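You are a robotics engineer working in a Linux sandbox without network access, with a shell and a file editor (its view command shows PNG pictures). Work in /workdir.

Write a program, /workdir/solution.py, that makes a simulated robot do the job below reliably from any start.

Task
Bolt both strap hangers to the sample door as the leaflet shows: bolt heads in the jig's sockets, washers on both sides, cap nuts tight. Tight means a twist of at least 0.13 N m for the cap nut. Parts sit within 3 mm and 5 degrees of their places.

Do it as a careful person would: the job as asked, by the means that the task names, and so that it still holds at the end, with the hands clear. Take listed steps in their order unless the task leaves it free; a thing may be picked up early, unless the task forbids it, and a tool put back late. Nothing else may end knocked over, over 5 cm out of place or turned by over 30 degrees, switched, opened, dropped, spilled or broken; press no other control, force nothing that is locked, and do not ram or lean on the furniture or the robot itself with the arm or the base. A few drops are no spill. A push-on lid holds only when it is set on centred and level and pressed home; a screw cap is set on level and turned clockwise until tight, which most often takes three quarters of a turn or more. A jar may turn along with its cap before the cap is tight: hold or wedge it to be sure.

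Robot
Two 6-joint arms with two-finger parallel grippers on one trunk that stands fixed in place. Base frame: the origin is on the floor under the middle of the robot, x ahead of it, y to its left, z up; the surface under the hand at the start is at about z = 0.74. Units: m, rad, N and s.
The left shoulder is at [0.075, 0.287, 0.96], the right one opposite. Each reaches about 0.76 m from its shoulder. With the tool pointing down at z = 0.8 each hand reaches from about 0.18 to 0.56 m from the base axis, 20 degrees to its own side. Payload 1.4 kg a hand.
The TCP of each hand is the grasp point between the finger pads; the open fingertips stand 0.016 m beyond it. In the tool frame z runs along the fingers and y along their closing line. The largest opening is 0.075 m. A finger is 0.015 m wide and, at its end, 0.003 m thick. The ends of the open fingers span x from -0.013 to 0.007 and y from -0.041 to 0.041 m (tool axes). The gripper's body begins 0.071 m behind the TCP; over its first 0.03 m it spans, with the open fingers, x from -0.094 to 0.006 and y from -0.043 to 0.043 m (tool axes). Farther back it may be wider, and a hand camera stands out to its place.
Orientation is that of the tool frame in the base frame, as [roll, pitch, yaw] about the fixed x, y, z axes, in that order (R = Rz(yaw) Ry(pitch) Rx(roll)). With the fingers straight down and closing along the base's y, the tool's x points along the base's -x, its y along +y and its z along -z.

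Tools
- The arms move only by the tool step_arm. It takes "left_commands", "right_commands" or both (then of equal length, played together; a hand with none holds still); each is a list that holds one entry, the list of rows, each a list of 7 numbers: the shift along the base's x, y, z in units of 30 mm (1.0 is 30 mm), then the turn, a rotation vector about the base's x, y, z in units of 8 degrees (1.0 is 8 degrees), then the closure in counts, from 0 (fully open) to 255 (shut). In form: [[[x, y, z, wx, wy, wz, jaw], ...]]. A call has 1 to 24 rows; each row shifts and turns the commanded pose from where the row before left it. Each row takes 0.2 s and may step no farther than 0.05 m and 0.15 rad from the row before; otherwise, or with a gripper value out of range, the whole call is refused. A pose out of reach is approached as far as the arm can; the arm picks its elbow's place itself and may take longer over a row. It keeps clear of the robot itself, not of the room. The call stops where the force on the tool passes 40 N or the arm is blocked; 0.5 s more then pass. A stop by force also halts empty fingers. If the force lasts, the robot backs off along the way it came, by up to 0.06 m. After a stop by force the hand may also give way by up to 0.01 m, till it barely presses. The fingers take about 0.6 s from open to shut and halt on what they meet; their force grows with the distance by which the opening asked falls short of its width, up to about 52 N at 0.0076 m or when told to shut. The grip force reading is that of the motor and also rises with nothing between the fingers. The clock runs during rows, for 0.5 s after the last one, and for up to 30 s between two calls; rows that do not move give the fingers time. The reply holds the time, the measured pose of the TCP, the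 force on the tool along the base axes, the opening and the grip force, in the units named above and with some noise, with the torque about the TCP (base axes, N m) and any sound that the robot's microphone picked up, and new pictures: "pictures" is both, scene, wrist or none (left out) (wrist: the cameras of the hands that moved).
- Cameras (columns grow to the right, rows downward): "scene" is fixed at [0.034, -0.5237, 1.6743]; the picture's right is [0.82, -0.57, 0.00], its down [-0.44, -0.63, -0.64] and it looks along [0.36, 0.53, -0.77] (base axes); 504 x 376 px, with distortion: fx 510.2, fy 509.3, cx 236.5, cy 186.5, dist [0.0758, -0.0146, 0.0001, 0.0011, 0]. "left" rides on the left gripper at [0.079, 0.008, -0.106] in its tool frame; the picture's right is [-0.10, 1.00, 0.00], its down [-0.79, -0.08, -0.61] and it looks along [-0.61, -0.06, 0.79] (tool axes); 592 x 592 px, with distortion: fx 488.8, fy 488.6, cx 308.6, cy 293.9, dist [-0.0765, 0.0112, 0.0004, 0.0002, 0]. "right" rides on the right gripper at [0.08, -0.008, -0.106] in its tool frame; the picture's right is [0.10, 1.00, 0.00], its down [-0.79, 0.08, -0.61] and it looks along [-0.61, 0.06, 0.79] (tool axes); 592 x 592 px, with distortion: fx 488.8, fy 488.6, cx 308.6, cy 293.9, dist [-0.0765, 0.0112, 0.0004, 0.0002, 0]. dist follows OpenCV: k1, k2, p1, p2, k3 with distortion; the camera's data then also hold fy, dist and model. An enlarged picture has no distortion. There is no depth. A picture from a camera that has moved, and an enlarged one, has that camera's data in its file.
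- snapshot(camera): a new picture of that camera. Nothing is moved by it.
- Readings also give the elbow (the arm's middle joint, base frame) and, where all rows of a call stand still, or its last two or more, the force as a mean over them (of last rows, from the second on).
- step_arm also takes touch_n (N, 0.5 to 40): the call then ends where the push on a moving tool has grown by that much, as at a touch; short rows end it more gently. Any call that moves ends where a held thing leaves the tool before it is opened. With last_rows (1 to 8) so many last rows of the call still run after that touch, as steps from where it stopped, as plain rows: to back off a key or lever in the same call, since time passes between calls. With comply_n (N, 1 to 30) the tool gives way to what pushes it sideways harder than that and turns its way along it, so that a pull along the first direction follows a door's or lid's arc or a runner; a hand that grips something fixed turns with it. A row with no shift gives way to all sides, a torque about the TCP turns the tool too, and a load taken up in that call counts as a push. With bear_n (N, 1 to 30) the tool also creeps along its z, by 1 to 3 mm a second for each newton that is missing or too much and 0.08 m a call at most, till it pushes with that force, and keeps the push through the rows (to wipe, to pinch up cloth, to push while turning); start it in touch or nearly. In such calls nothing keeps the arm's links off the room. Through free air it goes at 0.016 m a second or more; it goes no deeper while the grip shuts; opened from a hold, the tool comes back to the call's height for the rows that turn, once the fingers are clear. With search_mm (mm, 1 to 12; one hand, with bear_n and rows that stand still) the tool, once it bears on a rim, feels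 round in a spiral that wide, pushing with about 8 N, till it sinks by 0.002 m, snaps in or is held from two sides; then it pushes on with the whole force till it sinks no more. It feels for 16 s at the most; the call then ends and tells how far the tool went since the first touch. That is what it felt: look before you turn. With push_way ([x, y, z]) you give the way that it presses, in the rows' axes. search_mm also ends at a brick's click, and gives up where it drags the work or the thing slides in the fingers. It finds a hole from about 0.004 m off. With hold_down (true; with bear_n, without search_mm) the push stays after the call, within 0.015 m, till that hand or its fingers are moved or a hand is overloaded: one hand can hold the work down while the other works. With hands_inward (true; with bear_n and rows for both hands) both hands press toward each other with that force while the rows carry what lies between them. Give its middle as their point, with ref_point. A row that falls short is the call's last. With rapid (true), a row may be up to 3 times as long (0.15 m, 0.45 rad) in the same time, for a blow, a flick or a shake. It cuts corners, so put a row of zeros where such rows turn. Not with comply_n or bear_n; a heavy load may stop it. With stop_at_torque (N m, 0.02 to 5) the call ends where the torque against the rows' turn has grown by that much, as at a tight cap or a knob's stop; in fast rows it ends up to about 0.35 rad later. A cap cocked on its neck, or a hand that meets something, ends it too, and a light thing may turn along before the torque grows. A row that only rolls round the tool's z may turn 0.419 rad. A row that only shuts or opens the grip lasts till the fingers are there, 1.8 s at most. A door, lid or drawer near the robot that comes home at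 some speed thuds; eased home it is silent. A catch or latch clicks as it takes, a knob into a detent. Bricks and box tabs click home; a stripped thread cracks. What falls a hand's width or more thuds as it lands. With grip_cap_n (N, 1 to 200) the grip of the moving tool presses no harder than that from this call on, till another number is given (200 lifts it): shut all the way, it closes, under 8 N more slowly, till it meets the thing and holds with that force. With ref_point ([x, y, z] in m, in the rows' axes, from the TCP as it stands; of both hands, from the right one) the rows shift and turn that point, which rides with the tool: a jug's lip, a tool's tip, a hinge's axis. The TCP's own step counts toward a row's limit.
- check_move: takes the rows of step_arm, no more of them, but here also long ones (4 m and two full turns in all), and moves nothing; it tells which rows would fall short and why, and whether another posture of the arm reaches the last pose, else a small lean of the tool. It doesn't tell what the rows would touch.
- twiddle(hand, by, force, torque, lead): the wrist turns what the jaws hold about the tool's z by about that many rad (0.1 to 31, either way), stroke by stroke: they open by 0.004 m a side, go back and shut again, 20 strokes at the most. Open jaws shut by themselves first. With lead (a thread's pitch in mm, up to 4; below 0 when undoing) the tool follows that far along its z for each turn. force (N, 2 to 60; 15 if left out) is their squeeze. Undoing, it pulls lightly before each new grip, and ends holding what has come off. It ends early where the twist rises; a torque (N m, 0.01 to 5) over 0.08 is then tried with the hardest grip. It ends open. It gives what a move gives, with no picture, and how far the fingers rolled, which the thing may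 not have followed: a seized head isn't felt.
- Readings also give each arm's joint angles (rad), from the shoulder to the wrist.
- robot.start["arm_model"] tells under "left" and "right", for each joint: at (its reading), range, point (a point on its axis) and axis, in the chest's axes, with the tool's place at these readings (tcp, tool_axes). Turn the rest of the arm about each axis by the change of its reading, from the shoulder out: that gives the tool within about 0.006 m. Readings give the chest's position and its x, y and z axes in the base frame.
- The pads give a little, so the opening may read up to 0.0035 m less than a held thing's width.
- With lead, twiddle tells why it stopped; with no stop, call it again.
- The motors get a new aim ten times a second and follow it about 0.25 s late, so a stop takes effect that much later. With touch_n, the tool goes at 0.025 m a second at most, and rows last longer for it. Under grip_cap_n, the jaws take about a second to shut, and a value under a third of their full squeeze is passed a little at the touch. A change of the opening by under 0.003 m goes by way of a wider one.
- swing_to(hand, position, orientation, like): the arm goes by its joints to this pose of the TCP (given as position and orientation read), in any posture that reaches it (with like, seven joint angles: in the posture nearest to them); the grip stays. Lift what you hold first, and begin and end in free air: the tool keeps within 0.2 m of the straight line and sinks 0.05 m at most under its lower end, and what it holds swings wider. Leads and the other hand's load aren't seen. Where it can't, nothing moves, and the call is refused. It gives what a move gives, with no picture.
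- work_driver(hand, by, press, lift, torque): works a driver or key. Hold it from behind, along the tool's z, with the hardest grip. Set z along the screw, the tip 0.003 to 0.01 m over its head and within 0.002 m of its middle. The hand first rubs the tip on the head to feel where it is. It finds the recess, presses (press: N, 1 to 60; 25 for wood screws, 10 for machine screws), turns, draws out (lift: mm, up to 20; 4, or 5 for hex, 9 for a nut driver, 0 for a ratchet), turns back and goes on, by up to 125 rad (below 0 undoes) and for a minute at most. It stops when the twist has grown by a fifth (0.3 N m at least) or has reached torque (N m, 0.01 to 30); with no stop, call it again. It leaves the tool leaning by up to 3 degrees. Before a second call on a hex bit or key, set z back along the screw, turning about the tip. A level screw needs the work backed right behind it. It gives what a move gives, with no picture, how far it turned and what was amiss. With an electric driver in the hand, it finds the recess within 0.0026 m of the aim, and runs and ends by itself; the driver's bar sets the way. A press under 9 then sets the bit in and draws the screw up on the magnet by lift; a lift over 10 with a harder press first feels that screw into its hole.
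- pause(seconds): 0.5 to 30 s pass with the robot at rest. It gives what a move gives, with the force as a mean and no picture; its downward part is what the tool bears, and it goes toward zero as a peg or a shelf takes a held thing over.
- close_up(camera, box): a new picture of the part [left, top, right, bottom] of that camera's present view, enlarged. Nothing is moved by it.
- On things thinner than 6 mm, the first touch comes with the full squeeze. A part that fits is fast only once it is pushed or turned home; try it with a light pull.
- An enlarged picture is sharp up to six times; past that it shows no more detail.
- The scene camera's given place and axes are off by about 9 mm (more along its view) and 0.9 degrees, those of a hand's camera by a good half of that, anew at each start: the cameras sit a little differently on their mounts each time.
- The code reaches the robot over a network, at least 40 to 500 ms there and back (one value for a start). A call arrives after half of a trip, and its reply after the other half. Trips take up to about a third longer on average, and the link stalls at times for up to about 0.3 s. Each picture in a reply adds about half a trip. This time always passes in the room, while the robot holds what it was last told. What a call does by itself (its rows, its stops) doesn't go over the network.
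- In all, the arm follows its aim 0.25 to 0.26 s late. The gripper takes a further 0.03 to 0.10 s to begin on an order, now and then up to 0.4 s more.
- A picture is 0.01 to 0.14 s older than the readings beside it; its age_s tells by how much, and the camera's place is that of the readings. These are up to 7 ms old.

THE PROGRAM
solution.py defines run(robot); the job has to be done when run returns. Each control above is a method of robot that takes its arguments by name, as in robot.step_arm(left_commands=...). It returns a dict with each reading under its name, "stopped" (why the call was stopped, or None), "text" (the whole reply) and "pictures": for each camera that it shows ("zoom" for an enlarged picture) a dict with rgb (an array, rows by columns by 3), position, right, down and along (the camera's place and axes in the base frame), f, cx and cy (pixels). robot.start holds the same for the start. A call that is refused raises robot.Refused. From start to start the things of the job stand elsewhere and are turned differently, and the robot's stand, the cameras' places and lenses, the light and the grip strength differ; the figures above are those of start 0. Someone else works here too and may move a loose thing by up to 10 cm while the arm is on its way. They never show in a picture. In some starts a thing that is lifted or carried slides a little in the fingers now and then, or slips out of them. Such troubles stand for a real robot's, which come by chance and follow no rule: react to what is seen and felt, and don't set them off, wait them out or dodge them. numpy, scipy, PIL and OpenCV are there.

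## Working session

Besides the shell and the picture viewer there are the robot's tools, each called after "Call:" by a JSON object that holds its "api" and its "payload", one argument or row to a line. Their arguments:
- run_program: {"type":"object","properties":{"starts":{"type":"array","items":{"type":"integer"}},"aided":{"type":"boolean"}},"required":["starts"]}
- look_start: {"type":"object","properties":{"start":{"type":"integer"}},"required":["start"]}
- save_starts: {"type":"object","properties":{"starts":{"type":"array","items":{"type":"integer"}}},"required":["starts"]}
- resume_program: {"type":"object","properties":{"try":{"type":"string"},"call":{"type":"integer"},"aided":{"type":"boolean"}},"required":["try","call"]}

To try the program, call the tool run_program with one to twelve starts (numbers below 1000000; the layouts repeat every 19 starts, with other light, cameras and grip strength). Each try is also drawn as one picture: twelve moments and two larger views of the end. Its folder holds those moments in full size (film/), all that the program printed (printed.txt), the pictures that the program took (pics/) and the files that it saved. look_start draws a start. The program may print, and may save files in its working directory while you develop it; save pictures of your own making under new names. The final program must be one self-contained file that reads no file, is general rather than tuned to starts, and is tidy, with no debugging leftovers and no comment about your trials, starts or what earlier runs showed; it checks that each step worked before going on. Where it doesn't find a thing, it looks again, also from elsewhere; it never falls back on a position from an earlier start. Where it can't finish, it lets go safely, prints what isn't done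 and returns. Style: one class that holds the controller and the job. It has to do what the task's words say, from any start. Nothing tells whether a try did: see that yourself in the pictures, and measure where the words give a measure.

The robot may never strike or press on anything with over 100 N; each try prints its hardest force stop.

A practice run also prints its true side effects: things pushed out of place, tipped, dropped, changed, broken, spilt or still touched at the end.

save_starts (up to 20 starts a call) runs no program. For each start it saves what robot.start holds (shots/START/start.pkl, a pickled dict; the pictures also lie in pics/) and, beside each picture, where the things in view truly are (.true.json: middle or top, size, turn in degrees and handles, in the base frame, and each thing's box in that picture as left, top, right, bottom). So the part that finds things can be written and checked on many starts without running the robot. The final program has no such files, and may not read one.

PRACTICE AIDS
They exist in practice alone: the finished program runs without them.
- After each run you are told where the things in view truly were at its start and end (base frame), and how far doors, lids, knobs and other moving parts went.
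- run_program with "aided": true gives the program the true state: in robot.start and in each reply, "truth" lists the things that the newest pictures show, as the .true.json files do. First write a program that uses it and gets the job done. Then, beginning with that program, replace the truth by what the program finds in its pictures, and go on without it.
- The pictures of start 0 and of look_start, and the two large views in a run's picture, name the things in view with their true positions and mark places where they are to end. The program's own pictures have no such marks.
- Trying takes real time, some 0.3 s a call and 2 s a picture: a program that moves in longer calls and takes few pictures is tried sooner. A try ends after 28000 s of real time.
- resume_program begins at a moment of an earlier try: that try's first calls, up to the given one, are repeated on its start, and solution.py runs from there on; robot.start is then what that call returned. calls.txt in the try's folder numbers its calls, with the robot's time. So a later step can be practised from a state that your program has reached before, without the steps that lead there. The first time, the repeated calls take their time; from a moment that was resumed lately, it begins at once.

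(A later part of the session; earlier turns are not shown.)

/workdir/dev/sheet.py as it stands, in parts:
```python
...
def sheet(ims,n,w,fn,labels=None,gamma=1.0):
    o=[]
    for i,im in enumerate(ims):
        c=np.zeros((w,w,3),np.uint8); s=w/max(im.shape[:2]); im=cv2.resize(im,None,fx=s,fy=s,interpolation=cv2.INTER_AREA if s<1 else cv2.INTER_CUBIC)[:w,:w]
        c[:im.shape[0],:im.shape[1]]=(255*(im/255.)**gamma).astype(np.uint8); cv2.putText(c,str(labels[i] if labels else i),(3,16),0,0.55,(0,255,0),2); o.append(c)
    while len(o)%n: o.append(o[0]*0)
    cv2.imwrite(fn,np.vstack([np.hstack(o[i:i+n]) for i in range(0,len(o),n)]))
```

```bash
cd /workdir && cat src/a_geo.py
```

```text
"""Bolts two strap hangers to the sample door in the order of the leaflet.

The arms are soft and their readings are off, so the program keeps one running estimate of the
arms' errors and of where each thing is, and corrects it by matching the things' edges in every
picture. Parts are lined up by short pulses of the wrist and lowered by the shoulder alone.
"""
from types import SimpleNamespace as Record

import cv2
import numpy as np
from scipy.spatial import ConvexHull
from scipy.spatial.transform import Rotation

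MM = 0.001
MRAD = 0.001
DEG = np.pi / 180
UP = np.array([0.0, 0.0, 1.0])


# ---------------------------------------------------------------- poses

def turn(vector):
    """Rotation matrix of a rotation vector."""
    return cv2.Rodrigues(np.array(vector, float))[0]


def turn_vector(matrix):
    return Rotation.from_matrix(matrix[:3, :3]).as_rotvec()


def pose(place=(0, 0, 0), rotation=(0, 0, 0)):
    """4x4 pose from a place and a rotation vector or matrix."""
    out = np.eye(4)
    out[:3, :3] = rotation if np.ndim(rotation) == 2 else turn(rotation)
    out[:3, 3] = place
    return out


def flat(x=0.0, y=0.0, z=0.0, yaw=0.0):
    """A level pose."""
    return pose((x, y, z), (0, 0, yaw))


def inverse(T):
    return pose(-T[:3, :3].T @ T[:3, 3], T[:3, :3].T)


def apply(T, points):
    return np.asarray(points, float) @ T[:3, :3].T + T[:3, 3]


def shifted(T, by):
    return pose(T[:3, 3] + by, T[:3, :3])


def raised(T, by):
    return shifted(T, by * UP)


def difference(goal, T):
    """The shift and the turn, in the outer frame's axes, that bring T to the goal."""
    return np.r_[goal[:3, 3] - T[:3, 3], turn_vector(goal[:3, :3] @ T[:3, :3].T)]


def advanced(T, by):
    return pose(T[:3, 3] + by[:3], turn(by[3:]) @ T[:3, :3])


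def yaw_of(T):
    return np.arctan2(T[1, 0] - T[0, 1], T[0, 0] + T[1, 1])


def tilt_of(T):
    return np.arccos(np.clip(T[2, 2], -1, 1))


def wrap(angle, period=2 * np.pi):
    return (angle + period / 2) % period - period / 2


def norm(vectors):
    return np.linalg.norm(vectors, axis=-1)


def twist_map(T):
    """Takes a small motion (shift, turn) in the frame T to the frame that T is given in."""
    x, y, z = T[:3, 3]
    out = np.zeros((6, 6))
    out[:3, :3] = out[3:, 3:] = T[:3, :3]
    out[:3, 3:] = np.array([[0, -z, y], [z, 0, -x], [-y, x, 0]]) @ T[:3, :3]
    return out


def spread(across, up, tilt, yaw):
    """Six sizes for a pose, from millimetres and degrees."""
    return np.array([across * MM, across * MM, up * MM, tilt * DEG, tilt * DEG, yaw * DEG])


# ---------------------------------------------------------------- shapes

def solid(corners, colour=None, holes=(), outlined=True):
    """A convex piece of a thing, given by its corners in millimetres, less its convex holes."""
    corners = np.asarray(corners, float) * MM
    hull = ConvexHull(corners)
    edges = []
    for i, others in enumerate(hull.neighbors):
        for k, j in enumerate(others):
            first, second = hull.equations[i, :3], hull.equations[j, :3]
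            if j > i and first @ second < 0.9999:
                a, b = corners[np.delete(hull.simplices[i], k)]
                cuts = np.linspace(a, b, int(norm(b - a) / (8 * MM)) * outlined + 2)
                edges += [(p, q, first, second) for p, q in zip(cuts, cuts[1:])]
    edges = np.array(edges)
    middle = (corners.min(0) + corners.max(0)) / 2
    return Record(corners=corners, colour=colour, holes=holes, outlined=outlined, middle=middle,
                  radius=norm(corners - middle).max(), edges=edges,
                  planes=np.unique(hull.equations.round(7), axis=0),
                  sharp=(edges[:, 2] * edges[:, 3]).sum(1) < 0.75)


def box(xs, ys, zs, *args, **options):
    return solid([(x, y, z) for x in xs for y in ys for z in zs], *args, **options)


def lathe(profile, *args, at=(0, 0), sides=28, **options):
    """An upright round piece from (radius, height) pairs."""
    angles = np.arange(sides) * 2 * np.pi / sides
    grow = 1 + (np.pi / sides) ** 2 / 3
    return solid([(at[0] + grow * r * np.cos(a), at[1] + grow * r * np.sin(a), z)
                  for r, z in profile for a in angles], *args, **options)


def hexagon(profile, *args, at=(0, 0), **options):
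    """An upright six-sided piece from (width across flats, height) pairs; two flats face along y."""
    return solid([(at[0] + w / 3 ** 0.5 * np.cos(a), at[1] + w / 3 ** 0.5 * np.sin(a), z)
                  for w, z in profile for a in np.arange(6) * np.pi / 3], *args, **options)


def visible_edges(piece, eye):
    """The two ends of each edge that shows from the eye unless something hides it."""
    facing = np.einsum("eij,ej->ei", piece.edges[:, 2:], eye - piece.edges[:, 0]) > 0
    shown = (facing[:, 0] != facing[:, 1]) | (facing[:, 0] & piece.sharp)
    return np.concatenate([piece.edges[shown, :2]] + [h.edges[h.sharp, :2] for h in piece.holes])


def span(piece, eye, rays, grown=0.0):
    """Where each ray enters and leaves a convex piece, and through which planes."""
    slope = rays @ piece.planes[:, :3].T + 1e-12
    reach = (grown - piece.planes[:, :3] @ eye - piece.planes[:, 3]) / slope
    enter, leave = np.where(slope < 0, reach, -np.inf), np.where(slope > 0, reach, np.inf)
    return enter.max(1), leave.min(1), enter.argmax(1), leave.argmin(1)


def hit(piece, eye, rays):
    """Depth and surface normal where each ray meets a piece."""
    depth, leave, plane, _ = span(piece, eye, rays)
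    normal = piece.planes[plane, :3]
    for hole in piece.holes:
        begin, end, _, wall = span(hole, eye, rays, 1e-5)
        inside = (begin <= depth) & (depth < end)
        depth = np.where(inside, end, depth)
        normal[inside] = -hole.planes[wall[inside], :3]
    return np.where((depth < leave) & (depth > 0), depth, np.inf), normal


def cast(scene, rays):
    """Depth, expected colour and body along each ray; a body has solids and a pose in the camera."""
    depth, owner = np.full(len(rays), np.inf), np.full(len(rays), -1)
    colour = np.full((len(rays), 3), 100.0)
    units = rays / norm(rays)[:, None]
    for index, body in enumerate(scene):
        eye = inverse(body.pose)[:3, 3]
        for piece in body.solids:
            middle = apply(body.pose, piece.middle)
            miss = middle @ middle - np.maximum(units @ middle, 0) ** 2
            near = np.flatnonzero(miss < piece.radius ** 2)
            if len(near):
                reach, normal = hit(piece, eye, rays[near] @ body.pose[:3, :3])
                front = reach < depth[near]
                near, light = near[front], 0.42 + 0.58 * np.maximum(normal[front] @ body.up, 0)
                depth[near], owner[near] = reach[front], index
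                colour[near] = np.outer(light, piece.colour)
    return depth, colour, owner


# ---------------------------------------------------------------- pictures

def read_picture(data):
    """A picture without distortion, with its pinhole model and the camera's pose as read."""
    focal = np.array([data["f"], data.get("fy", data["f"])], float)
    centre = np.array([data["cx"], data["cy"]], float) - 0.5
    rgb = np.ascontiguousarray(data["rgb"]).astype(np.float32)
    if data.get("dist") is not None:
        K = np.diag([*focal, 1.0])
        K[:2, 2] = centre
        maps = cv2.initUndistortRectifyMap(K, np.asarray(data["dist"], float), None, K,
                                           rgb.shape[1::-1], cv2.CV_32FC1)
        rgb = np.maximum(cv2.remap(rgb, *maps, cv2.INTER_CUBIC, borderMode=cv2.BORDER_REPLICATE), 0)
    u, _, v = np.linalg.svd(np.array([data["right"], data["down"], data["along"]], float).T)
    return Record(rgb=rgb, focal=focal, centre=centre, size=np.array(rgb.shape[1::-1]),
                  read=pose(data["position"], u @ v))


def project(picture, points):
    points = np.asarray(points, float)
    return points[..., :2] / np.maximum(points[..., 2:], 1e-3) * picture.focal + picture.centre


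def rays_through(picture, pixels):
    return np.c_[(pixels - picture.centre) / picture.focal, np.ones(len(pixels))]


def in_frame(picture, pixels, margin=4):
    return ((pixels > margin) & (pixels < picture.size - 1 - margin)).all(-1)


def sample(image, pixels):
    """The image's values at a 2D array of pixel positions."""
    return cv2.remap(image, np.asarray(pixels, np.float32), None, cv2.INTER_LINEAR,
                     borderMode=cv2.BORDER_REPLICATE)


def contrast(first, second):
    return 2 * (second - first) / (first + second + 12)


def subset(record, chosen):
    return Record(**{name: value[chosen] for name, value in vars(record).items()})


def edge_points(picture, piece, T, spacing=5.0, most=200):
    """Evenly spaced points on a piece's edges, in the camera's frame, and the edges' directions."""
    ends = apply(T, visible_edges(piece, inverse(T)[:3, 3]))
    pixels = project(picture, ends)
    shown = (ends[..., 2] > 0.03).all(1) & in_frame(picture, pixels).any(1)
    ends, run = ends[shown], pixels[shown, 1] - pixels[shown, 0]
    length = norm(run) + 1e-9
    total = np.cumsum(length)
    step = max(spacing, length.sum() / most)
    marks = np.arange(step / 2, length.sum() - 1e-6, step)
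    edge = np.searchsorted(total, marks)
    rest = ((total[edge] - marks) / length[edge])[:, None]
    return ends[edge, 0] * rest + ends[edge, 1] * (1 - rest), run[edge] / length[edge, None]


def outline(picture, scene):
    """Points on the edges that a picture should show, with the step in colour across each."""
    points, along, owner = [np.zeros((0, 3))], [np.zeros((0, 2))], [np.zeros(0, int)]
    for index, body in enumerate(scene):
        for piece in body.solids:
            if body.outlined and piece.outlined:
                found, way = edge_points(picture, piece, body.pose)
                points.append(found)
                along.append(way)
                owner.append(np.full(len(found), index))
    points, along, owner = map(np.concatenate, (points, along, owner))
    pixels, across = project(picture, points), along[:, ::-1] * (-1, 1)
    scale = picture.focal[0] * MM / points[:, 2]
    aside = across * np.maximum(1.8, 0.3 * scale)[:, None]
    depth, colour, met = cast(scene, rays_through(picture, np.r_[pixels, pixels - aside, pixels + aside]))
    depth, colour, met = depth.reshape(3, -1), colour.reshape(3, -1, 3), met.reshape(3, -1)
    step = contrast(colour[1], colour[2])
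    by_robot = np.array([body.thing is None for body in scene] + [False])[met[1:]].any(0)
    murky = by_robot & (colour[1:].max((0, 2)) < 65)
    x, y = (points[:, :2] / points[:, 2:]).T
    near, zero = 1 / points[:, 2], np.zeros(len(points))
    motion = np.stack([np.stack([near, zero, -x * near, -x * y, 1 + x * x, -y], 1) * picture.focal[0],
                       np.stack([zero, near, -y * near, -1 - y * y, x * y, x], 1) * picture.focal[1]], 1)
    marks = Record(pixels=pixels, along=along, across=across, owner=owner, step=step, scale=scale,
                   motion=motion)
    return subset(marks, (depth[0] > points[:, 2] - 0.4 * MM) & (norm(step) > 0.45) & ~murky
                  & in_frame(picture, pixels))


def edge_candidates(picture, marks, reach, count=4):
    """Offsets and strengths of the best matching edges on each mark's normal."""
    offsets = np.arange(-reach - 3, reach + 4)
    line = marks.pixels[:, None] + marks.across[:, None] * offsets[:, None]
    profile = sum(sample(picture.rgb, line + marks.along[:, None] * k) for k in range(-2, 3)) / 5
    before = (profile[:, :-4] + 2 * profile[:, 1:-3]) / 3
    after = (2 * profile[:, 3:-1] + profile[:, 4:]) / 3
    expected = norm(marks.step)[:, None]
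    way = marks.step / expected
    slope = np.einsum("nkc,nc->nk", after - before, way)
    strength = np.einsum("nkc,nc->nk", contrast(before, after), way)[:, 1:-1] / (0.6 * expected)
    left, middle, right = slope[:, :-2], slope[:, 1:-1], slope[:, 2:]
    strength = np.where((middle >= left) & (middle > right) & (strength > 0.2), strength, 0)
    place = offsets[3:-3] + 0.5 * (right - left) / np.maximum(2 * middle - left - right, 1e-3)
    best = np.argsort(-strength, axis=1)[:, :count]
    return np.take_along_axis(place, best, 1), np.minimum(np.take_along_axis(strength, best, 1), 1)


def rough_match(picture, marks, covariance):
    """The motion, among those that the covariance allows, that lays the marks best on edges."""
    random = np.random.default_rng(0)
    marks = subset(marks, random.permutation(len(marks.pixels))[:140])
    effect = np.einsum("nai,naj->ij", marks.motion, marks.motion) / len(marks.pixels)
    modes = np.sqrt(np.abs(np.linalg.eigvals(covariance @ effect)))
    if modes.max() < 2.5:
        return np.zeros(6)
    expected = marks.step / norm(marks.step)[:, None] ** 2
    weights = [(marks.across[:, k, None] * expected).astype(np.float32) for k in (0, 1)]
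    levels = [np.log(picture.rgb + 6)]
    while len(levels) < 3 and modes.max() > 2 ** (len(levels) + 1):
        levels.append(cv2.pyrDown(levels[-1]))

    def draw(matrix, count):
        return random.multivariate_normal(np.zeros(6), (matrix + matrix.T) / 2, count,
                                          method="eigh", check_valid="ignore")

    tries = draw(1.5 * covariance, int(min(4000, 60 * np.prod(1 + modes / 2 ** len(levels)))))
    for level in reversed(range(len(levels))):
        smooth = cv2.GaussianBlur(levels[level], (0, 0), 2)
        slopes = [cv2.Sobel(smooth, -1, 1 - k, k, scale=5 / 8) for k in (0, 1)]
        local = np.linalg.solve(np.eye(6) + covariance @ effect / (1.2 * 2 ** level) ** 2, covariance) / 2
        for _ in range(3):
            moves = (tries @ marks.motion.reshape(-1, 6).T).reshape(len(tries), -1, 2)
            pixels = ((marks.pixels + moves) / 2 ** level).astype(np.float32)
            answer = sum(np.einsum("knc,nc->kn", sample(s, pixels), w) for s, w in zip(slopes, weights))
            best = tries[np.argsort(-np.clip(answer, -0.1, 0.5).mean(1))[:16]]
            tries = np.r_[best, best[random.integers(0, 16, 250)] + draw(local, 250)]
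    return best[0]


def relief(rgb, valid, width):
    """Brightness and warmth of colour, each less its local mean."""
    logs = np.log(rgb + 6)
    mask = valid.astype(np.float32)[..., None]
    features = np.dstack([logs.mean(2), 1.5 * (logs[..., 0] - logs[..., 2])]).astype(np.float32) * mask
    weight = cv2.GaussianBlur(mask, (0, 0), width)[..., None] + 1e-6
    return (features - cv2.GaussianBlur(features, (0, 0), width) / weight) * mask


def likeness(image, valid, pattern):
    """How well the pattern fits when it is centred on each pixel of the image."""
    def slide(values, kernel):
        return cv2.filter2D(values.astype(np.float32), -1, kernel, borderType=cv2.BORDER_CONSTANT)

    energy = (pattern ** 2).sum(2)
    area = cv2.dilate((energy > 0.01).astype(np.float32), np.ones((5, 5)))
    product = sum(slide(image[..., k], pattern[..., k]) for k in (0, 1))
    shown = np.maximum(slide(valid, energy), 0.6 * energy.sum())
    return product / np.sqrt(shown * (np.abs(slide((image ** 2).sum(2), area)) + 0.1 * energy.sum()))
```

```bash
cd /workdir && cat src/b_model.py
```

```text
# ---------------------------------------------------------------- the things, in millimetres

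BLACK, BRASS, GREY = (26, 24, 26), (135, 98, 20), (112, 112, 116)
WOOD, DARK_WOOD, BENCH = (180, 146, 105), (58, 47, 42), (135, 115, 90)
GRIPPER = (45, 40, 36)
TABLE_Z = 0.74
SOCKETS = [(30, -100), (-30, -100), (30, 100), (-30, 100)]
COLUMNS = (72, 24, -24, -72)
PEGS = [(x, y) for x in (25, -30) for y in COLUMNS]
HANDLE_POSTS = [(-68, 0), (68, 0)]
AXLE = (110.3, 0)
DOME = [(8.1, 11.6)] + [(8.1 * np.cos(a), 12.3 + 8.1 * np.sin(a)) for a in np.arange(0, 90, 16) * DEG]

SHAPES = {
    "table": [box((-2000, 2000), (-2000, 2000), (-50, 0), BENCH, outlined=False)],
    "jig": [box((-144.8, 134.8), (-134.8, 134.8), (0, 10.9), GREY),
            box((-134.9, -115.3), (-119.9, 119.9), (12, 16), WOOD),
            *[box((92.5, 127.9), (y - 17.8, y + 17.8), (12, 22), WOOD) for y in (-100, 100)],
            *[lathe([(12.4, 12), (12.4, 22.9)], BRASS, at=at,
                    holes=[hexagon([(15.1, 21.85), (17.2, 22.9)], at=at),
                           hexagon([(15.1, 17.9), (15.1, 21.85)], at=at)]) for at in SOCKETS]],
    "board": [box((-110, 110), (-95, 95), (0, 12), WOOD,
                  holes=[lathe([(9, 8), (9, 12)], at=(85, y)) for y in COLUMNS]),
              *[lathe([(8, 12), (8, 21)], WOOD, at=at, sides=12, outlined=False) for at in PEGS],
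              *[lathe([(3.5, 21), (3.5, 24)], WOOD, at=at, sides=12, outlined=False) for at in PEGS]],
    "batten": [box((-11.9, 11.9), (-68.9, 68.9), (0, 22), WOOD)],
    "bolt": [hexagon([(14.3, 0.3), (14.3, 5.7)], BLACK),
             lathe([(4.45, 5.7), (4.45, 42.7), (0.3, 44)], BLACK)],
    "washer": [lathe([(12.44, 0), (12.44, 2.5)], BLACK, holes=[lathe([(5.26, 0), (5.26, 2.5)])])],
    "nut": [hexagon([(17.3, 0), (17.3, 11.6)], BLACK), lathe(DOME, BLACK, sides=20)],
    "door": [box((-100, 100), (-130, 130), (0, 27.5), DARK_WOOD,
                 holes=[box((-50, 50), (-70, 70), (17.5, 27.5)),
                        *[lathe([(5.66, 0), (5.66, 27.5)], at=(x + 45, y)) for x, y in SOCKETS]]),
             box((-79.5, 79.5), (-6.1, 6.1), (47.8, 59.5), (40, 40, 40)),
             *[lathe([(5.8, 27.5), (5.8, 47.8)], BLACK, at=at) for at in HANDLE_POSTS]],
    "hanger": [box((-50, 126), (-16.1, 16.1), (0, 4.35), BLACK,
                   holes=[lathe([(5.55, 0), (5.55, 4.35)], at=(x, 0)) for x in (-30, 30)]),
               lathe([(27.9, -22), (27.9, -18.5)], BLACK, at=AXLE, sides=40),
               lathe([(21, -18.5), (21, -8.5)], BLACK, at=AXLE, outlined=False),
               lathe([(27.9, -8.5), (27.9, -5.5)], BLACK, at=AXLE, sides=40),
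               hexagon([(13.4, 4.35), (13.4, 10.6)], BLACK, at=AXLE)],
}


# ---------------------------------------------------------------- the arms

def finger(side):
    """A finger in the tool's frame with its pad at y = 0, from (z, farthest x, thickness) cuts."""
    cuts = [(16, -5.5, 2.7), (-12, -26.4, 7.7), (-35, -48, 21), (-58, -94, 32)]
    return [solid([(x, y, z) for z, far, thick in pair for x in (7, far) for y in (0, side * thick)],
                  GRIPPER, outlined=pair[0] == cuts[0]) for pair in zip(cuts, cuts[1:])]


FINGERS = {side: finger(side) for side in (-1, 1)}
HAND = [box((-94, 9), (-70, 70), (-100, -56), GRIPPER), box((-90, -10), (-36, 36), (-200, -100), GRIPPER)]
FINGERTIP = np.array([7, 0, 16]) * MM
TOOL_DOWN = np.diag([-1.0, 1.0, -1.0])

AXES = np.eye(3)[[2, 1, 1, 1, 0, 2]]
LINKS = np.array([(20, 0, 0), (0, 0, 264), (-60, 0, 245), (0, 0, 74), (0, 0, 0), (44, 0, 166.3)]) * MM
LINK_WEIGHTS = np.array([0, 13.7, 9.8, 4.4, 3.4, 6.4])
LINK_CENTRES = np.array([(0, 0, 0), (0, 0, 130), (-50, 0, 120), (0, 0, 60), (0, 0, 10), (10, 0, 70)]) * MM
LOWEST = np.array([-2.4, -1.45, 0.40, -1.50, -1.50, -2.02])
HIGHEST = np.array([2.4, 2.0, 2.95, 1.50, 1.50, 2.02])
STIFFNESS = np.array([80.0, 80.0, 80.0, 10.0, 10.0, 10.0])

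# How far a joint's aim has to lead it before it moves: alone, and for each N m that it carries.
LEAD = np.array([7, 8, 8, 12, 11, 10]) * MRAD
LEAD_PER_LOAD = np.array([0, 1.6, 1.6, 0, 0, 0]) * MRAD
DROOP_PER_LOAD = np.array([0, 0.35, 0.8, 0, 0, 0]) * MRAD
# A pulse of one row moves a joint by PULSE_GAIN times what it has beyond its lead and PULSE_START.
PULSE_START = np.array([8, 12, 9, 4, 5, 5]) * MRAD
PULSE_GAIN = np.array([0.3, 0.4, 0.6, 0.45, 0.33, 0.33])
BACKLASH = np.array([2.3, 0, 0, 0, 1.1, 1.0]) * MRAD

# The errors of an arm's readings that are estimated, with their first values and spreads.
OFFSET, PLAY, SAG, BASE, WRIST, DRIFT, MOUNT = (slice(6 * k, 6 * k + 6) for k in range(7))
USUAL_SAG = np.array([0, 1, 0.5, 9, 12, 0]) * MRAD
ERROR_SPREADS = np.r_[np.array([12, 12, 15, 45, 45, 45]) * MRAD,
                      np.array([1.6, 0.4, 0.4, 0.7, 1.2, 1.2]) * MRAD,
                      np.array([0.01, 0.6, 1, 4, 8, 3]) * MRAD,
                      spread(5, 4, 0.6, 0.2), spread(1.5, 1.5, 0.2, 0.1), spread(0.3, 0.3, 0.12, 0.12),
                      spread(4.5, 5.5, 0.45, 0.45)]


def chain(base, joints):
    """The tool's pose and each joint's frame."""
    frames, T = [], base
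    for axis, angle, link in zip(AXES, joints, LINKS):
        T = T @ pose(rotation=axis * angle)
        frames.append(T)
        T = shifted(T, T[:3, :3] @ link)
    return T, np.array(frames)


def jacobian(frames, point):
    """Shift of a point that rides on the tool, and the tool's turn, for a turn of each joint."""
    axes = np.einsum("jab,jb->ja", frames[:, :3, :3], AXES)
    return np.c_[np.cross(axes, point - frames[:, :3, 3]), axes].T


def gravity_torques(frames):
    """What the arm's own weight puts on each joint."""
    centres = np.einsum("jab,jb->ja", frames[:, :3, :3], LINK_CENTRES) + frames[:, :3, 3]
    weights = np.cumsum(LINK_WEIGHTS[::-1])[::-1]
    middles = np.cumsum((centres * LINK_WEIGHTS[:, None])[::-1], 0)[::-1] / weights[:, None]
    return -jacobian(frames, middles)[2] * weights


def grip_pose(point, yaw, lean):
    """The tool, leaning out along yaw, with the lowest corner of its pads just short of a point."""
    rotation = turn((0, 0, yaw)) @ turn((0, -lean, 0)) @ TOOL_DOWN
    corner = np.asarray(point) - 2 * MM * np.array([np.cos(yaw), np.sin(yaw), 0])
    return pose(corner - rotation @ FINGERTIP, rotation)
```

View /workdir/start0/pics/000_scene.png

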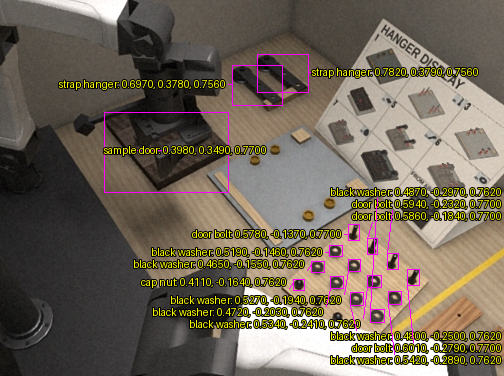

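```bash
cd /workdir && cat dev/kin.py dev/simple.py dev/ba0.py dev/sheet.py dev/plot.py; cat solution.py; ls runs/008_start7 runs/008_start7/pics | head -60
```

```text
import numpy as np, cv2, pickle, time
from scipy.spatial.transform import Rotation as Ro
np.set_printoptions(precision=4, suppress=True, linewidth=200)
D=np.radians
def rot(v): return Ro.from_rotvec(v).as_matrix()
def rv(R): return Ro.from_matrix(R).as_rotvec()
def Rz(a): return rot([0,0,a])
def Ry(a): return rot([0,a,0])
def Rx(a): return rot([a,0,0])
DOWN=np.diag([-1.,1,-1])
def pose_of(r,h): return np.array(r[h+'_position']), Ro.from_euler('xyz',r[h+'_orientation']).as_matrix()
def ori(yaw,lean): return Rz(yaw)@Ry(-lean)@DOWN
SG={'left':np.array([-1,1,1,1,-1,-1.]),'right':np.ones(6)}
def q_of(r,h): return np.array(r[h+'_joint angles'])[[0,1,3,4,5,6]]*SG[h]-np.array([0,0,0,0,np.pi/2*SG[h][4],0])
G=np.array([0.06,0.3,0.96,0.02,0.264,0.245,0.06,0.074,0.1663,0.044])
def fk(q,h,G=G):
    p=np.array([G[0],G[1]*(1 if h=='left' else -1),G[2]]); R=Rz(q[0]); p=p+R@[G[3],0,0]
    R=R@Ry(q[1]); p=p+R@[0,0,G[4]]
    R=R@Ry(q[2]); p=p+R@[-G[6],0,G[5]]
    R=R@Ry(q[3]); p=p+R@[0,0,G[7]]
    R=R@Rx(q[4])@Rz(q[5]); p=p+R@[G[9],0,G[8]]
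    return p,R
def ik(p,R,h,q0):
    q=np.array(q0,float)
    for it in range(50):
        p0,R0=fk(q,h); e=np.r_[p-p0,0.2*rv(R@R0.T)]
        if np.abs(e).max()<1e-7: break
        J=np.array([np.r_[(a-p0),0.2*rv(b@R0.T)]/1e-5 for a,b in [fk(q+1e-5*np.eye(6)[i],h) for i in range(6)]]).T
        dq=np.linalg.solve(J.T@J+1e-6*np.eye(6),J.T@e); q+=dq*min(1,0.3/np.abs(dq).max())
    return q
def qfine(r,h):
    q=q_of(r,h); pm,Rm=pose_of(r,h); p0,R0=fk(q,h)
    J=np.array([np.r_[(a-p0)/0.00012,rv(b@R0.T)/0.0004]/1e-5 for a,b in [fk(q+1e-5*np.eye(6)[i],h) for i in range(6)]]).T
    e=np.r_[(pm-p0)/0.00012,rv(Rm@R0.T)/0.0004]
    return q+np.linalg.solve(J.T@J+np.eye(6)/0.0006**2,J.T@e)
class Rig:
    def __init__(s,robot):
        s.r=robot; s.cmd={h:pose_of(robot.start,h) for h in ('left','right')}
        s.Q={h:ik(*s.cmd[h],h,q_of(robot.start,h)) for h in s.cmd}; s.LOG=[]; s.jaw={'left':0,'right':0}; s.last=robot.start
    def goq(s,qs,**kw):
        a={}
        for h in qs:
            rows=[]
            for q in qs[h]:
                p,R=fk(q,h); p0,R0=s.cmd[h]
                rows.append(list((p-p0)/0.03)+list(rv(R@R0.T)/D(8))+[s.jaw[h]]); s.cmd[h]=(p,R); s.Q[h]=q.copy()
            a[h+'_commands']=[rows]
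        s.last=s.r.step_arm(**a,**kw)
        if s.last['stopped']: print(s.last['stopped'])
        return s.last
    def to(s,T,**kw):
        q1={h:ik(np.array(T[h][0]),T[h][1],h,s.Q[h]) for h in T}
        n=int(min(24,max(2,max(np.abs(q1[h]-s.Q[h]).max() for h in T)/0.1+1)))
        return s.goq({h:[s.Q[h]+(q1[h]-s.Q[h])*(i+1)/n for i in range(n)] for h in T},rapid=True,**kw)
    def pic(s,h,box=None):
        r=s.r.snapshot(camera=h) if box is None else s.r.close_up(camera=h,box=box)
        p=r['pictures'][h if box is None else 'zoom']
        p=dict(p,hand=h,box=box)
        if h!='scene': p.update(q=qfine(s.last,h),qc=s.Q[h].copy(),gap=s.last[h+'_finger_gap'],tcp=pose_of(s.last,h))
        s.LOG.append(p); return p
    def zoom(s,h,X,half):
        p=s.LOG[-1] if s.LOG[-1]['box'] is None else [l for l in s.LOG if l['box'] is None and l['hand']==h][-1]
        c=np.array(X)-p['position']; u=p['cx']+p['f']*(c@p['right'])/(c@p['along']); v=p['cy']+p['f']*(c@p['down'])/(c@p['along'])
        H,W=p['rgb'].shape[:2]; hv=half*H/W
        u=np.clip(u,half,W-half); v=np.clip(v,hv,H-hv)
        return s.pic(h,[float(u-half),float(v-hv),float(u+half),float(v+hv)])
    def save(s): pickle.dump(s.LOG,open('log.pkl','wb'))
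import sys; sys.path.insert(0,'/workdir/dev')
from shapes import *
import shapes, pickle, json
np.set_printoptions(precision=3, suppress=True, linewidth=200)
def world(start):
    T=json.load(open(f'/workdir/shots/{start%19}/pics/000_scene.true.json'))['things']
    W={'table':(TABLE,flat(z=.74)),'jig':(JIG,flat(.563,.056,.74))}
    W['door']=(DOOR,flat(*T[0]['centre'][:2],.74,(T[0]['yaw']+90)*DEG))
    for k in (1,2): W['h%d'%k]=(HANGER,flat(*T[k]['centre'][:2],.762,(T[k]['yaw']+90)*DEG)@flat(-.044))
    W['batten']=(BATTEN,W['h1'][1]@flat(-.035,-.0425,-.022))
    A=np.array([(x,y) for y in COLUMNS for x in (85,25,-30)]+[(-85,72)])*MM; B=np.array([t['centre'][:2] for t in T[3:16]])
    a,b=A-A.mean(0),B-B.mean(0); yaw=np.arctan2((a[:,0]*b[:,1]-a[:,1]*b[:,0]).sum(),(a*b).sum())
    Tb=flat(*B.mean(0),.74,yaw)@flat(*-A.mean(0)); W['board']=(BOARD,Tb)
    for i,y in enumerate(COLUMNS):
        W['b%d'%i]=(BOLT,Tb@flat(.085,y*MM,.008,([4,-9,14,-2][i]-90)*DEG))
        W['n%d'%i]=(NUT,Tb@flat(-.085,y*MM,.012,(17*i-90)*DEG+np.pi/2))
        W['b%d'%i]=(BOLT,W['b%d'%i][1]@flat(yaw=np.pi/2))
        for j,x in enumerate((25,-30)): W['w%d%d'%(i,j)]=(WASHER,Tb@flat(x*MM,y*MM,.021))
    return W
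def campose(d):
    R=np.array([d['right'],d['down'],d['along']]).T; u,_,v=np.linalg.svd(R); return pose(d['position'],u@v)
def draw(pic,o,off=None,ok=None,s=2,gamma=0.6):
    im=cv2.resize((255*(np.clip(pic.rgb,0,255)/255)**gamma).astype(np.uint8)[:,:,::-1],None,fx=s,fy=s,interpolation=cv2.INTER_CUBIC)
    for i,p in enumerate(o.pixels):
        cv2.circle(im,tuple(np.round(((p+.5)*s-.5)*16).astype(int).tolist()),20,(0,255,0) if ok is None or ok[i] else (0,0,255),-1,cv2.LINE_AA,4)
    return im
def scene_of(W,C,d,Tt=None):
    sc=[(s,inverse(C)@T) for s,T in W.values()]
    if 'tcp' in d:
        if Tt is None: Tt=inverse(campose(d))@pose(*d['tcp'])
        sc+=[(FING[0],Tt@flat(y=-d['gap']/2)),(FING[1],Tt@flat(y=d['gap']/2)),(PALM,Tt)]
    return sc
FING=[finger(-1),finger(1)]
rng=np.random.default_rng(0)
def coarse(pic,o,J,S,levels=(8,4,2)):
    idx=rng.permutation(len(o.pixels))[:200]; J=J[idx]; L=np.log(pic.rgb+6)
    wt=(o.across[idx][:,:,None]*(o.step[idx]/norm(o.step[idx])[:,None]**2)[:,None,:]).astype(np.float32)
    Z=rng.multivariate_normal(np.zeros(len(S)),S,4000,method='eigh')
    H=np.einsum('nai,naj->ij',J,J)/len(J)
    for b in levels:
        B=cv2.GaussianBlur(L,(0,0),b); gx=cv2.Sobel(B,-1,1,0)*b*2.5/8; gy=cv2.Sobel(B,-1,0,1)*b*2.5/8
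        Sb=np.linalg.solve(np.eye(len(S))+S@H/(0.6*b)**2,S)*0.5
        for it in range(3):
            px=o.pixels[idx]+(Z@J.reshape(-1,len(S)).T).reshape(len(Z),-1,2)
            sc=np.clip((sample(gx,px)*wt[:,0]+sample(gy,px)*wt[:,1]).sum(2),-.1,.5).mean(1)
            top=Z[np.argsort(-sc)[:20]]
            Z=np.concatenate([top,top[rng.integers(0,20,500)]+rng.multivariate_normal(np.zeros(len(S)),(Sb+Sb.T)/2,500,method='eigh')])
    return top[0]
def fitcam(W,C,d,S,wanted=None,do_coarse=True,Tt=None):
    pic=Picture(d); wanted=wanted or range(1,len(W))
    for it,reach in enumerate(([0,0] if do_coarse else [])+[10,6,4]):
        o=Outline(pic,scene_of(W,C,d,Tt),wanted); J=o.motion(pic)
        if reach==0: z=coarse(pic,o,J,S if it==0 else S/6)
        else:
            off,st=o.candidates(pic,reach); Jn=np.einsum('na,nai->ni',o.across,J); z=np.zeros(6)
            for sg in np.geomspace(reach/2,max(reach/6,.8),8):
                e=off-(Jn@z)[:,None]; w=st**2*np.exp(-.5*(e/sg)**2); k=w.argmax(1); n=np.arange(len(k)); w=w[n,k]; w=w/(w+.1); y=off[n,k]
                H=Jn.T@(Jn*w[:,None])/sg**2; z=np.linalg.solve(H+np.linalg.inv(S),Jn.T@(w*y)/sg**2)
        C=C@inverse(pose(z[:3],z[3:]))
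    return C,pic,o,w,(y-Jn@z),H
if __name__=='__main__':
    from sheet import sheet
    ims=[]
    for st in (7,12):
        L=pickle.load(open(f'runs/008_start{st}/log.pkl','rb')); W=world(st)
        names=list(W); parts=[i for i,n in enumerate(names) if n[0] in 'wn' or n=='door' or n[0]=='h']
        S=np.diag([.007]*3+[.012]*3)**2
        C=fitcam(W,campose(L[0]),L[0],S,parts)[0]
        for k in (1,4,5,6):
            C2,pic,o,w,e,H=fitcam(W,C,L[k],S/100)
            ims.append(draw(pic,o,ok=w>.5))
    cv2.imwrite('tmp/a.png',np.vstack([np.hstack(ims[4:6]),np.hstack([ims[2],ims[7]])]))
import sys,pickle,cv2,numpy as np
def sheet(ims,n,w,fn,labels=None,gamma=1.0):
    o=[]
    for i,im in enumerate(ims):
        c=np.zeros((w,w,3),np.uint8); s=w/max(im.shape[:2]); im=cv2.resize(im,None,fx=s,fy=s,interpolation=cv2.INTER_AREA if s<1 else cv2.INTER_CUBIC)[:w,:w]
        c[:im.shape[0],:im.shape[1]]=(255*(im/255.)**gamma).astype(np.uint8); cv2.putText(c,str(labels[i] if labels else i),(3,16),0,0.55,(0,255,0),2); o.append(c)
    while len(o)%n: o.append(o[0]*0)
    cv2.imwrite(fn,np.vstack([np.hstack(o[i:i+n]) for i in range(0,len(o),n)]))
import numpy as np, cv2
COL=[(200,0,0),(0,0,220),(0,150,0),(0,140,220),(160,0,160),(120,120,0),(0,0,0)]
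def panel(series,w=460,h=170,title=''):
    im=np.full((h,w,3),255,np.uint8)
    S=[(np.arange(len(s)),np.array(s)) if not isinstance(s,tuple) else (np.array(s[0]),np.array(s[1])) for s in series]
    x0=min(s[0].min() for s in S); x1=max(s[0].max() for s in S)+1e-9; y0=min(s[1].min() for s in S); y1=max(s[1].max() for s in S)+1e-9
    X=lambda x:(40+(x-x0)/(x1-x0)*(w-50)); Y=lambda y:(h-8-(y-y0)/(y1-y0)*(h-16))
    st=10**np.floor(np.log10((y1-y0)/3)); st*=[m for m in (1,2,5,10) if (y1-y0)/(st*m)<=8][0]
    for y in np.arange(np.ceil(y0/st)*st,y1,st):
        cv2.line(im,(40,int(Y(y))),(w,int(Y(y))),(215,215,215)); cv2.putText(im,'%g'%round(y,6),(0,int(Y(y))+4),0,0.38,(0,0,0))
    for k,(x,y) in enumerate(S):
        P=np.c_[X(x),Y(y)].astype(np.int32); cv2.polylines(im,[P],False,COL[k%7],1,cv2.LINE_AA)
        for p in P: cv2.circle(im,tuple(map(int,p)),1,COL[k%7],-1)
    cv2.putText(im,title,(45,12),0,0.4,(0,0,0)); cv2.rectangle(im,(0,0),(w-1,h-1),(128,128,128))
    return im
def grid(P,n,fn):
    P=list(P)
    while len(P)%n: P.append(P[0]*0)
    cv2.imwrite(fn,np.vstack([np.hstack(P[i:i+n]) for i in range(0,len(P),n)]))
import numpy as np, cv2, pickle, time
from scipy.spatial.transform import Rotation as Ro
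np.set_printoptions(precision=4, suppress=True, linewidth=200)
D=np.radians
def rot(v): return Ro.from_rotvec(v).as_matrix()
def rv(R): return Ro.from_matrix(R).as_rotvec()
def Rz(a): return rot([0,0,a])
def Ry(a): return rot([0,a,0])
def Rx(a): return rot([a,0,0])
DOWN=np.diag([-1.,1,-1])
def pose_of(r,h): return np.array(r[h+'_position']), Ro.from_euler('xyz',r[h+'_orientation']).as_matrix()
def ori(yaw,lean): return Rz(yaw)@Ry(-lean)@DOWN
SG={'left':np.array([-1,1,1,1,-1,-1.]),'right':np.ones(6)}
def q_of(r,h): return np.array(r[h+'_joint angles'])[[0,1,3,4,5,6]]*SG[h]-np.array([0,0,0,0,np.pi/2*SG[h][4],0])
G=np.array([0.06,0.3,0.96,0.02,0.264,0.245,0.06,0.074,0.1663,0.044])
def fk(q,h,G=G):
    p=np.array([G[0],G[1]*(1 if h=='left' else -1),G[2]]); R=Rz(q[0]); p=p+R@[G[3],0,0]
    R=R@Ry(q[1]); p=p+R@[0,0,G[4]]
    R=R@Ry(q[2]); p=p+R@[-G[6],0,G[5]]
    R=R@Ry(q[3]); p=p+R@[0,0,G[7]]
    R=R@Rx(q[4])@Rz(q[5]); p=p+R@[G[9],0,G[8]]
    return p,R
def ik(p,R,h,q0):
    q=np.array(q0,float)
    for it in range(50):
        p0,R0=fk(q,h); e=np.r_[p-p0,0.2*rv(R@R0.T)]
        if np.abs(e).max()<1e-7: break
        J=np.array([np.r_[(a-p0),0.2*rv(b@R0.T)]/1e-5 for a,b in [fk(q+1e-5*np.eye(6)[i],h) for i in range(6)]]).T
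        dq=np.linalg.solve(J.T@J+1e-6*np.eye(6),J.T@e); q+=dq*min(1,0.3/np.abs(dq).max())
    return q
def qfine(r,h):
    q=q_of(r,h); pm,Rm=pose_of(r,h); p0,R0=fk(q,h)
    J=np.array([np.r_[(a-p0)/0.00012,rv(b@R0.T)/0.0004]/1e-5 for a,b in [fk(q+1e-5*np.eye(6)[i],h) for i in range(6)]]).T
    e=np.r_[(pm-p0)/0.00012,rv(Rm@R0.T)/0.0004]
    return q+np.linalg.solve(J.T@J+np.eye(6)/0.0006**2,J.T@e)
class Rig:
    def __init__(s,robot):
        s.r=robot; s.cmd={h:pose_of(robot.start,h) for h in ('left','right')}
        s.Q={h:ik(*s.cmd[h],h,q_of(robot.start,h)) for h in s.cmd}; s.LOG=[]; s.jaw={'left':0,'right':0}; s.last=robot.start
    def goq(s,qs,**kw):
        a={}
        for h in qs:
            rows=[]
            for q in qs[h]:
                p,R=fk(q,h); p0,R0=s.cmd[h]
                rows.append(list((p-p0)/0.03)+list(rv(R@R0.T)/D(8))+[s.jaw[h]]); s.cmd[h]=(p,R); s.Q[h]=q.copy()
            a[h+'_commands']=[rows]
        s.last=s.r.step_arm(**a,**kw)
        if s.last['stopped']: print(s.last['stopped'])
        return s.last
    def to(s,T,**kw):
        q1={h:ik(np.array(T[h][0]),T[h][1],h,s.Q[h]) for h in T}
        n=int(min(24,max(2,max(np.abs(q1[h]-s.Q[h]).max() for h in T)/0.1+1)))
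        return s.goq({h:[s.Q[h]+(q1[h]-s.Q[h])*(i+1)/n for i in range(n)] for h in T},rapid=True,**kw)
    def pic(s,h,box=None):
        r=s.r.snapshot(camera=h) if box is None else s.r.close_up(camera=h,box=box)
        p=r['pictures'][h if box is None else 'zoom']
        p=dict(p,hand=h,box=box)
        if h!='scene': p.update(q=qfine(s.last,h),qc=s.Q[h].copy(),gap=s.last[h+'_finger_gap'],tcp=pose_of(s.last,h))
        s.LOG.append(p); return p
    def zoom(s,h,X,half):
        p=s.LOG[-1] if s.LOG[-1]['box'] is None else [l for l in s.LOG if l['box'] is None and l['hand']==h][-1]
        c=np.array(X)-p['position']; u=p['cx']+p['f']*(c@p['right'])/(c@p['along']); v=p['cy']+p['f']*(c@p['down'])/(c@p['along'])
        H,W=p['rgb'].shape[:2]; hv=half*H/W
        u=np.clip(u,half,W-half); v=np.clip(v,hv,H-hv)
        return s.pic(h,[float(u-half),float(v-hv),float(u+half),float(v+hv)])
    def save(s): pickle.dump(s.LOG,open('log.pkl','wb'))
def run(robot):
    g=Rig(robot)
    T={t['name']+str(i):np.array(t['centre']) for i,t in enumerate(robot.start['truth'])}
    door=T['sample door0']; h1=T['strap hanger1']; b0=T['door bolt3']; w0=T['black washer4']
    g.to({'right':([0.25,-0.4,0.95],ori(D(-20),D(0))),'left':([0.2,0.38,0.98],ori(D(10),D(0)))})
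    g.pic('scene')
    for X,hf in [([0.56,0.056,0.76],80),([0.56,0.156,0.76],42),([0.56,-0.044,0.76],42),(door,70),(h1+[0.04,0,0],50),(w0+[-0.025,-0.07,0],65)]: g.zoom('scene',X,hf)
    R=[([0.35,-0.15,0.92],20,0),([0.42,-0.05,0.92],30,5),([0.42,0.0,0.86],10,10),([0.45,-0.08,0.83],40,10),([0.48,-0.06,0.81],20,20),([0.53,-0.05,0.81],28,30),([0.58,-0.05,0.81],26,33),([0.55,-0.05,0.82],-5,33),([0.55,-0.05,0.83],55,33),([0.47,0.0,0.84],60,20),
       ([0.42,-0.15,0.87],-10,5),([0.42,-0.25,0.85],30,10),([0.48,-0.2,0.835],10,20),([0.54,-0.17,0.835],15,30),([0.38,-0.18,0.81],10,30),([0.33,-0.1,0.8],25,38),([0.35,-0.15,0.92],20,0),([0.28,-0.3,0.95],0,0)]
    for k,(p,y,l) in enumerate(R):
        g.to({'right':(p,ori(D(y),D(l)))}); g.pic('right')
        if k in(3,4,5,6): g.zoom('right',[0.533 if k<6 else 0.593,-0.044,0.76],110)
        if k in(11,12,13,14): g.zoom('right',b0+[0,-0.024,0],130)
        if k in(14,): g.zoom('right',T['cap nut15']+[0.02,-0.048,0],130)
    L=[([0.35,0.3,0.93],0,0),([0.35,0.33,0.86],10,10),([0.4,0.4,0.86],-20,10),([0.48,0.36,0.92],5,10),([0.55,0.38,0.86],5,28),([0.58,0.35,0.83],15,34),([0.52,0.3,0.86],35,25),([0.45,0.22,0.92],-25,5),([0.48,0.17,0.85],-15,15),([0.55,0.16,0.83],-15,28),([0.45,0.1,0.85],-45,15),([0.42,0.1,0.84],0,10),([0.36,0.15,0.85],60,5),([0.35,0.05,0.9],-50,5),([0.42,-0.05,0.85],-45,25),([0.35,0.3,0.93],0,0)]
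    for k,(p,y,l) in enumerate(L):
        g.to({'left':(p,ori(D(y),D(l)))}); g.pic('left')
        if k in(4,5,6): g.zoom('left',h1+[0.02,0.06,0],130)
        if k in(4,5): g.zoom('left',h1+[0.02,-0.05,0],130)
    g.save()
runs/008_start7:
calls.txt
film
film.png
log.pkl
pics
printed.txt
solution.py

runs/008_start7/pics:
000_left.json
000_left.png
000_right.json
000_right.png
000_scene.json
000_scene.png
002_scene.json
002_scene.png
003_zoom.json
003_zoom.png
004_zoom.json
004_zoom.png
005_zoom.json
005_zoom.png
006_zoom.json
006_zoom.png
007_zoom.json
007_zoom.png
008_zoom.json
008_zoom.png
010_right.json
010_right.png
013_right.json
013_right.png
015_right.json
015_right.png
018_right.json
018_right.png
019_zoom.json
019_zoom.png
021_right.json
021_right.png
022_zoom.json
022_zoom.png
024_right.json
024_right.png
025_zoom.json
025_zoom.png
028_right.json
028_right.png
029_zoom.json
029_zoom.png
031_right.json
031_right.png
034_right.json
034_right.png
036_right.json
036_right.png
038_right.json
038_right.png
```

```bash
cd /workdir && python -c "
import sys; sys.path.insert(0,'dev')
from sheet import *
L=pickle.load(open('runs/008_start7/log.pkl','rb'))
print([(i,l['hand'],l['box'] is not None) for i,l in enumerate(L)])
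idx=[0,7,14,15,24,25,33,37,39]
sheet([L[i]['rgb'][:,:,::-1] for i in idx],3,400,'tmp/a.png',labels=idx,gamma=0.7)
"; head -30 runs/008_start7/calls.txt
```

```text
[(0, 'scene', False), (1, 'scene', True), (2, 'scene', True), (3, 'scene', True), (4, 'scene', True), (5, 'scene', True), (6, 'scene', True), (7, 'right', False), (8, 'right', False), (9, 'right', False), (10, 'right', False), (11, 'right', True), (12, 'right', False), (13, 'right', True), (14, 'right', False), (15, 'right', True), (16, 'right', False), (17, 'right', True), (18, 'right', False), (19, 'right', False), (20, 'right', False), (21, 'right', False), (22, 'right', False), (23, 'right', True), (24, 'right', False), (25, 'right', True), (26, 'right', False), (27, 'right', True), (28, 'right', False), (29, 'right', True), (30, 'right', True), (31, 'right', False), (32, 'right', False), (33, 'right', False), (34, 'left', False), (35, 'left', False), (36, 'left', False), (37, 'left', False), (38, 'left', False), (39, 'left', True), (40, 'left', True), (41, 'left', False), (42, 'left', True), (43, 'left', True), (44, 'left', False), (45, 'left', True), (46, 'left', False), (47, 'left', False), (48, 'left', False), (49, 'left', False), (50, 'left', False), (51, 'left', False), (52, 'left', False), (53, 'left', False), (54, 'left', False)]
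1 3.3 s step_arm
2 3.5 s snapshot
3 3.9 s close_up
4 4.2 s close_up
5 4.6 s close_up
6 4.9 s close_up
7 5.2 s close_up
8 5.6 s close_up
9 8.4 s step_arm
10 8.7 s snapshot
11 10.9 s step_arm
12 11.2 s snapshot
13 13.2 s step_arm
14 13.5 s snapshot
15 15.7 s step_arm
16 15.9 s snapshot
17 16.3 s close_up
18 18.0 s step_arm
19 18.2 s snapshot
20 18.6 s close_up
21 19.8 s step_arm
22 20.0 s snapshot
23 20.4 s close_up
24 21.8 s step_arm
25 22.1 s snapshot
26 22.4 s close_up
27 24.6 s step_arm
28 24.8 s snapshot
29 27.7 s step_arm
30 27.9 s snapshot
```

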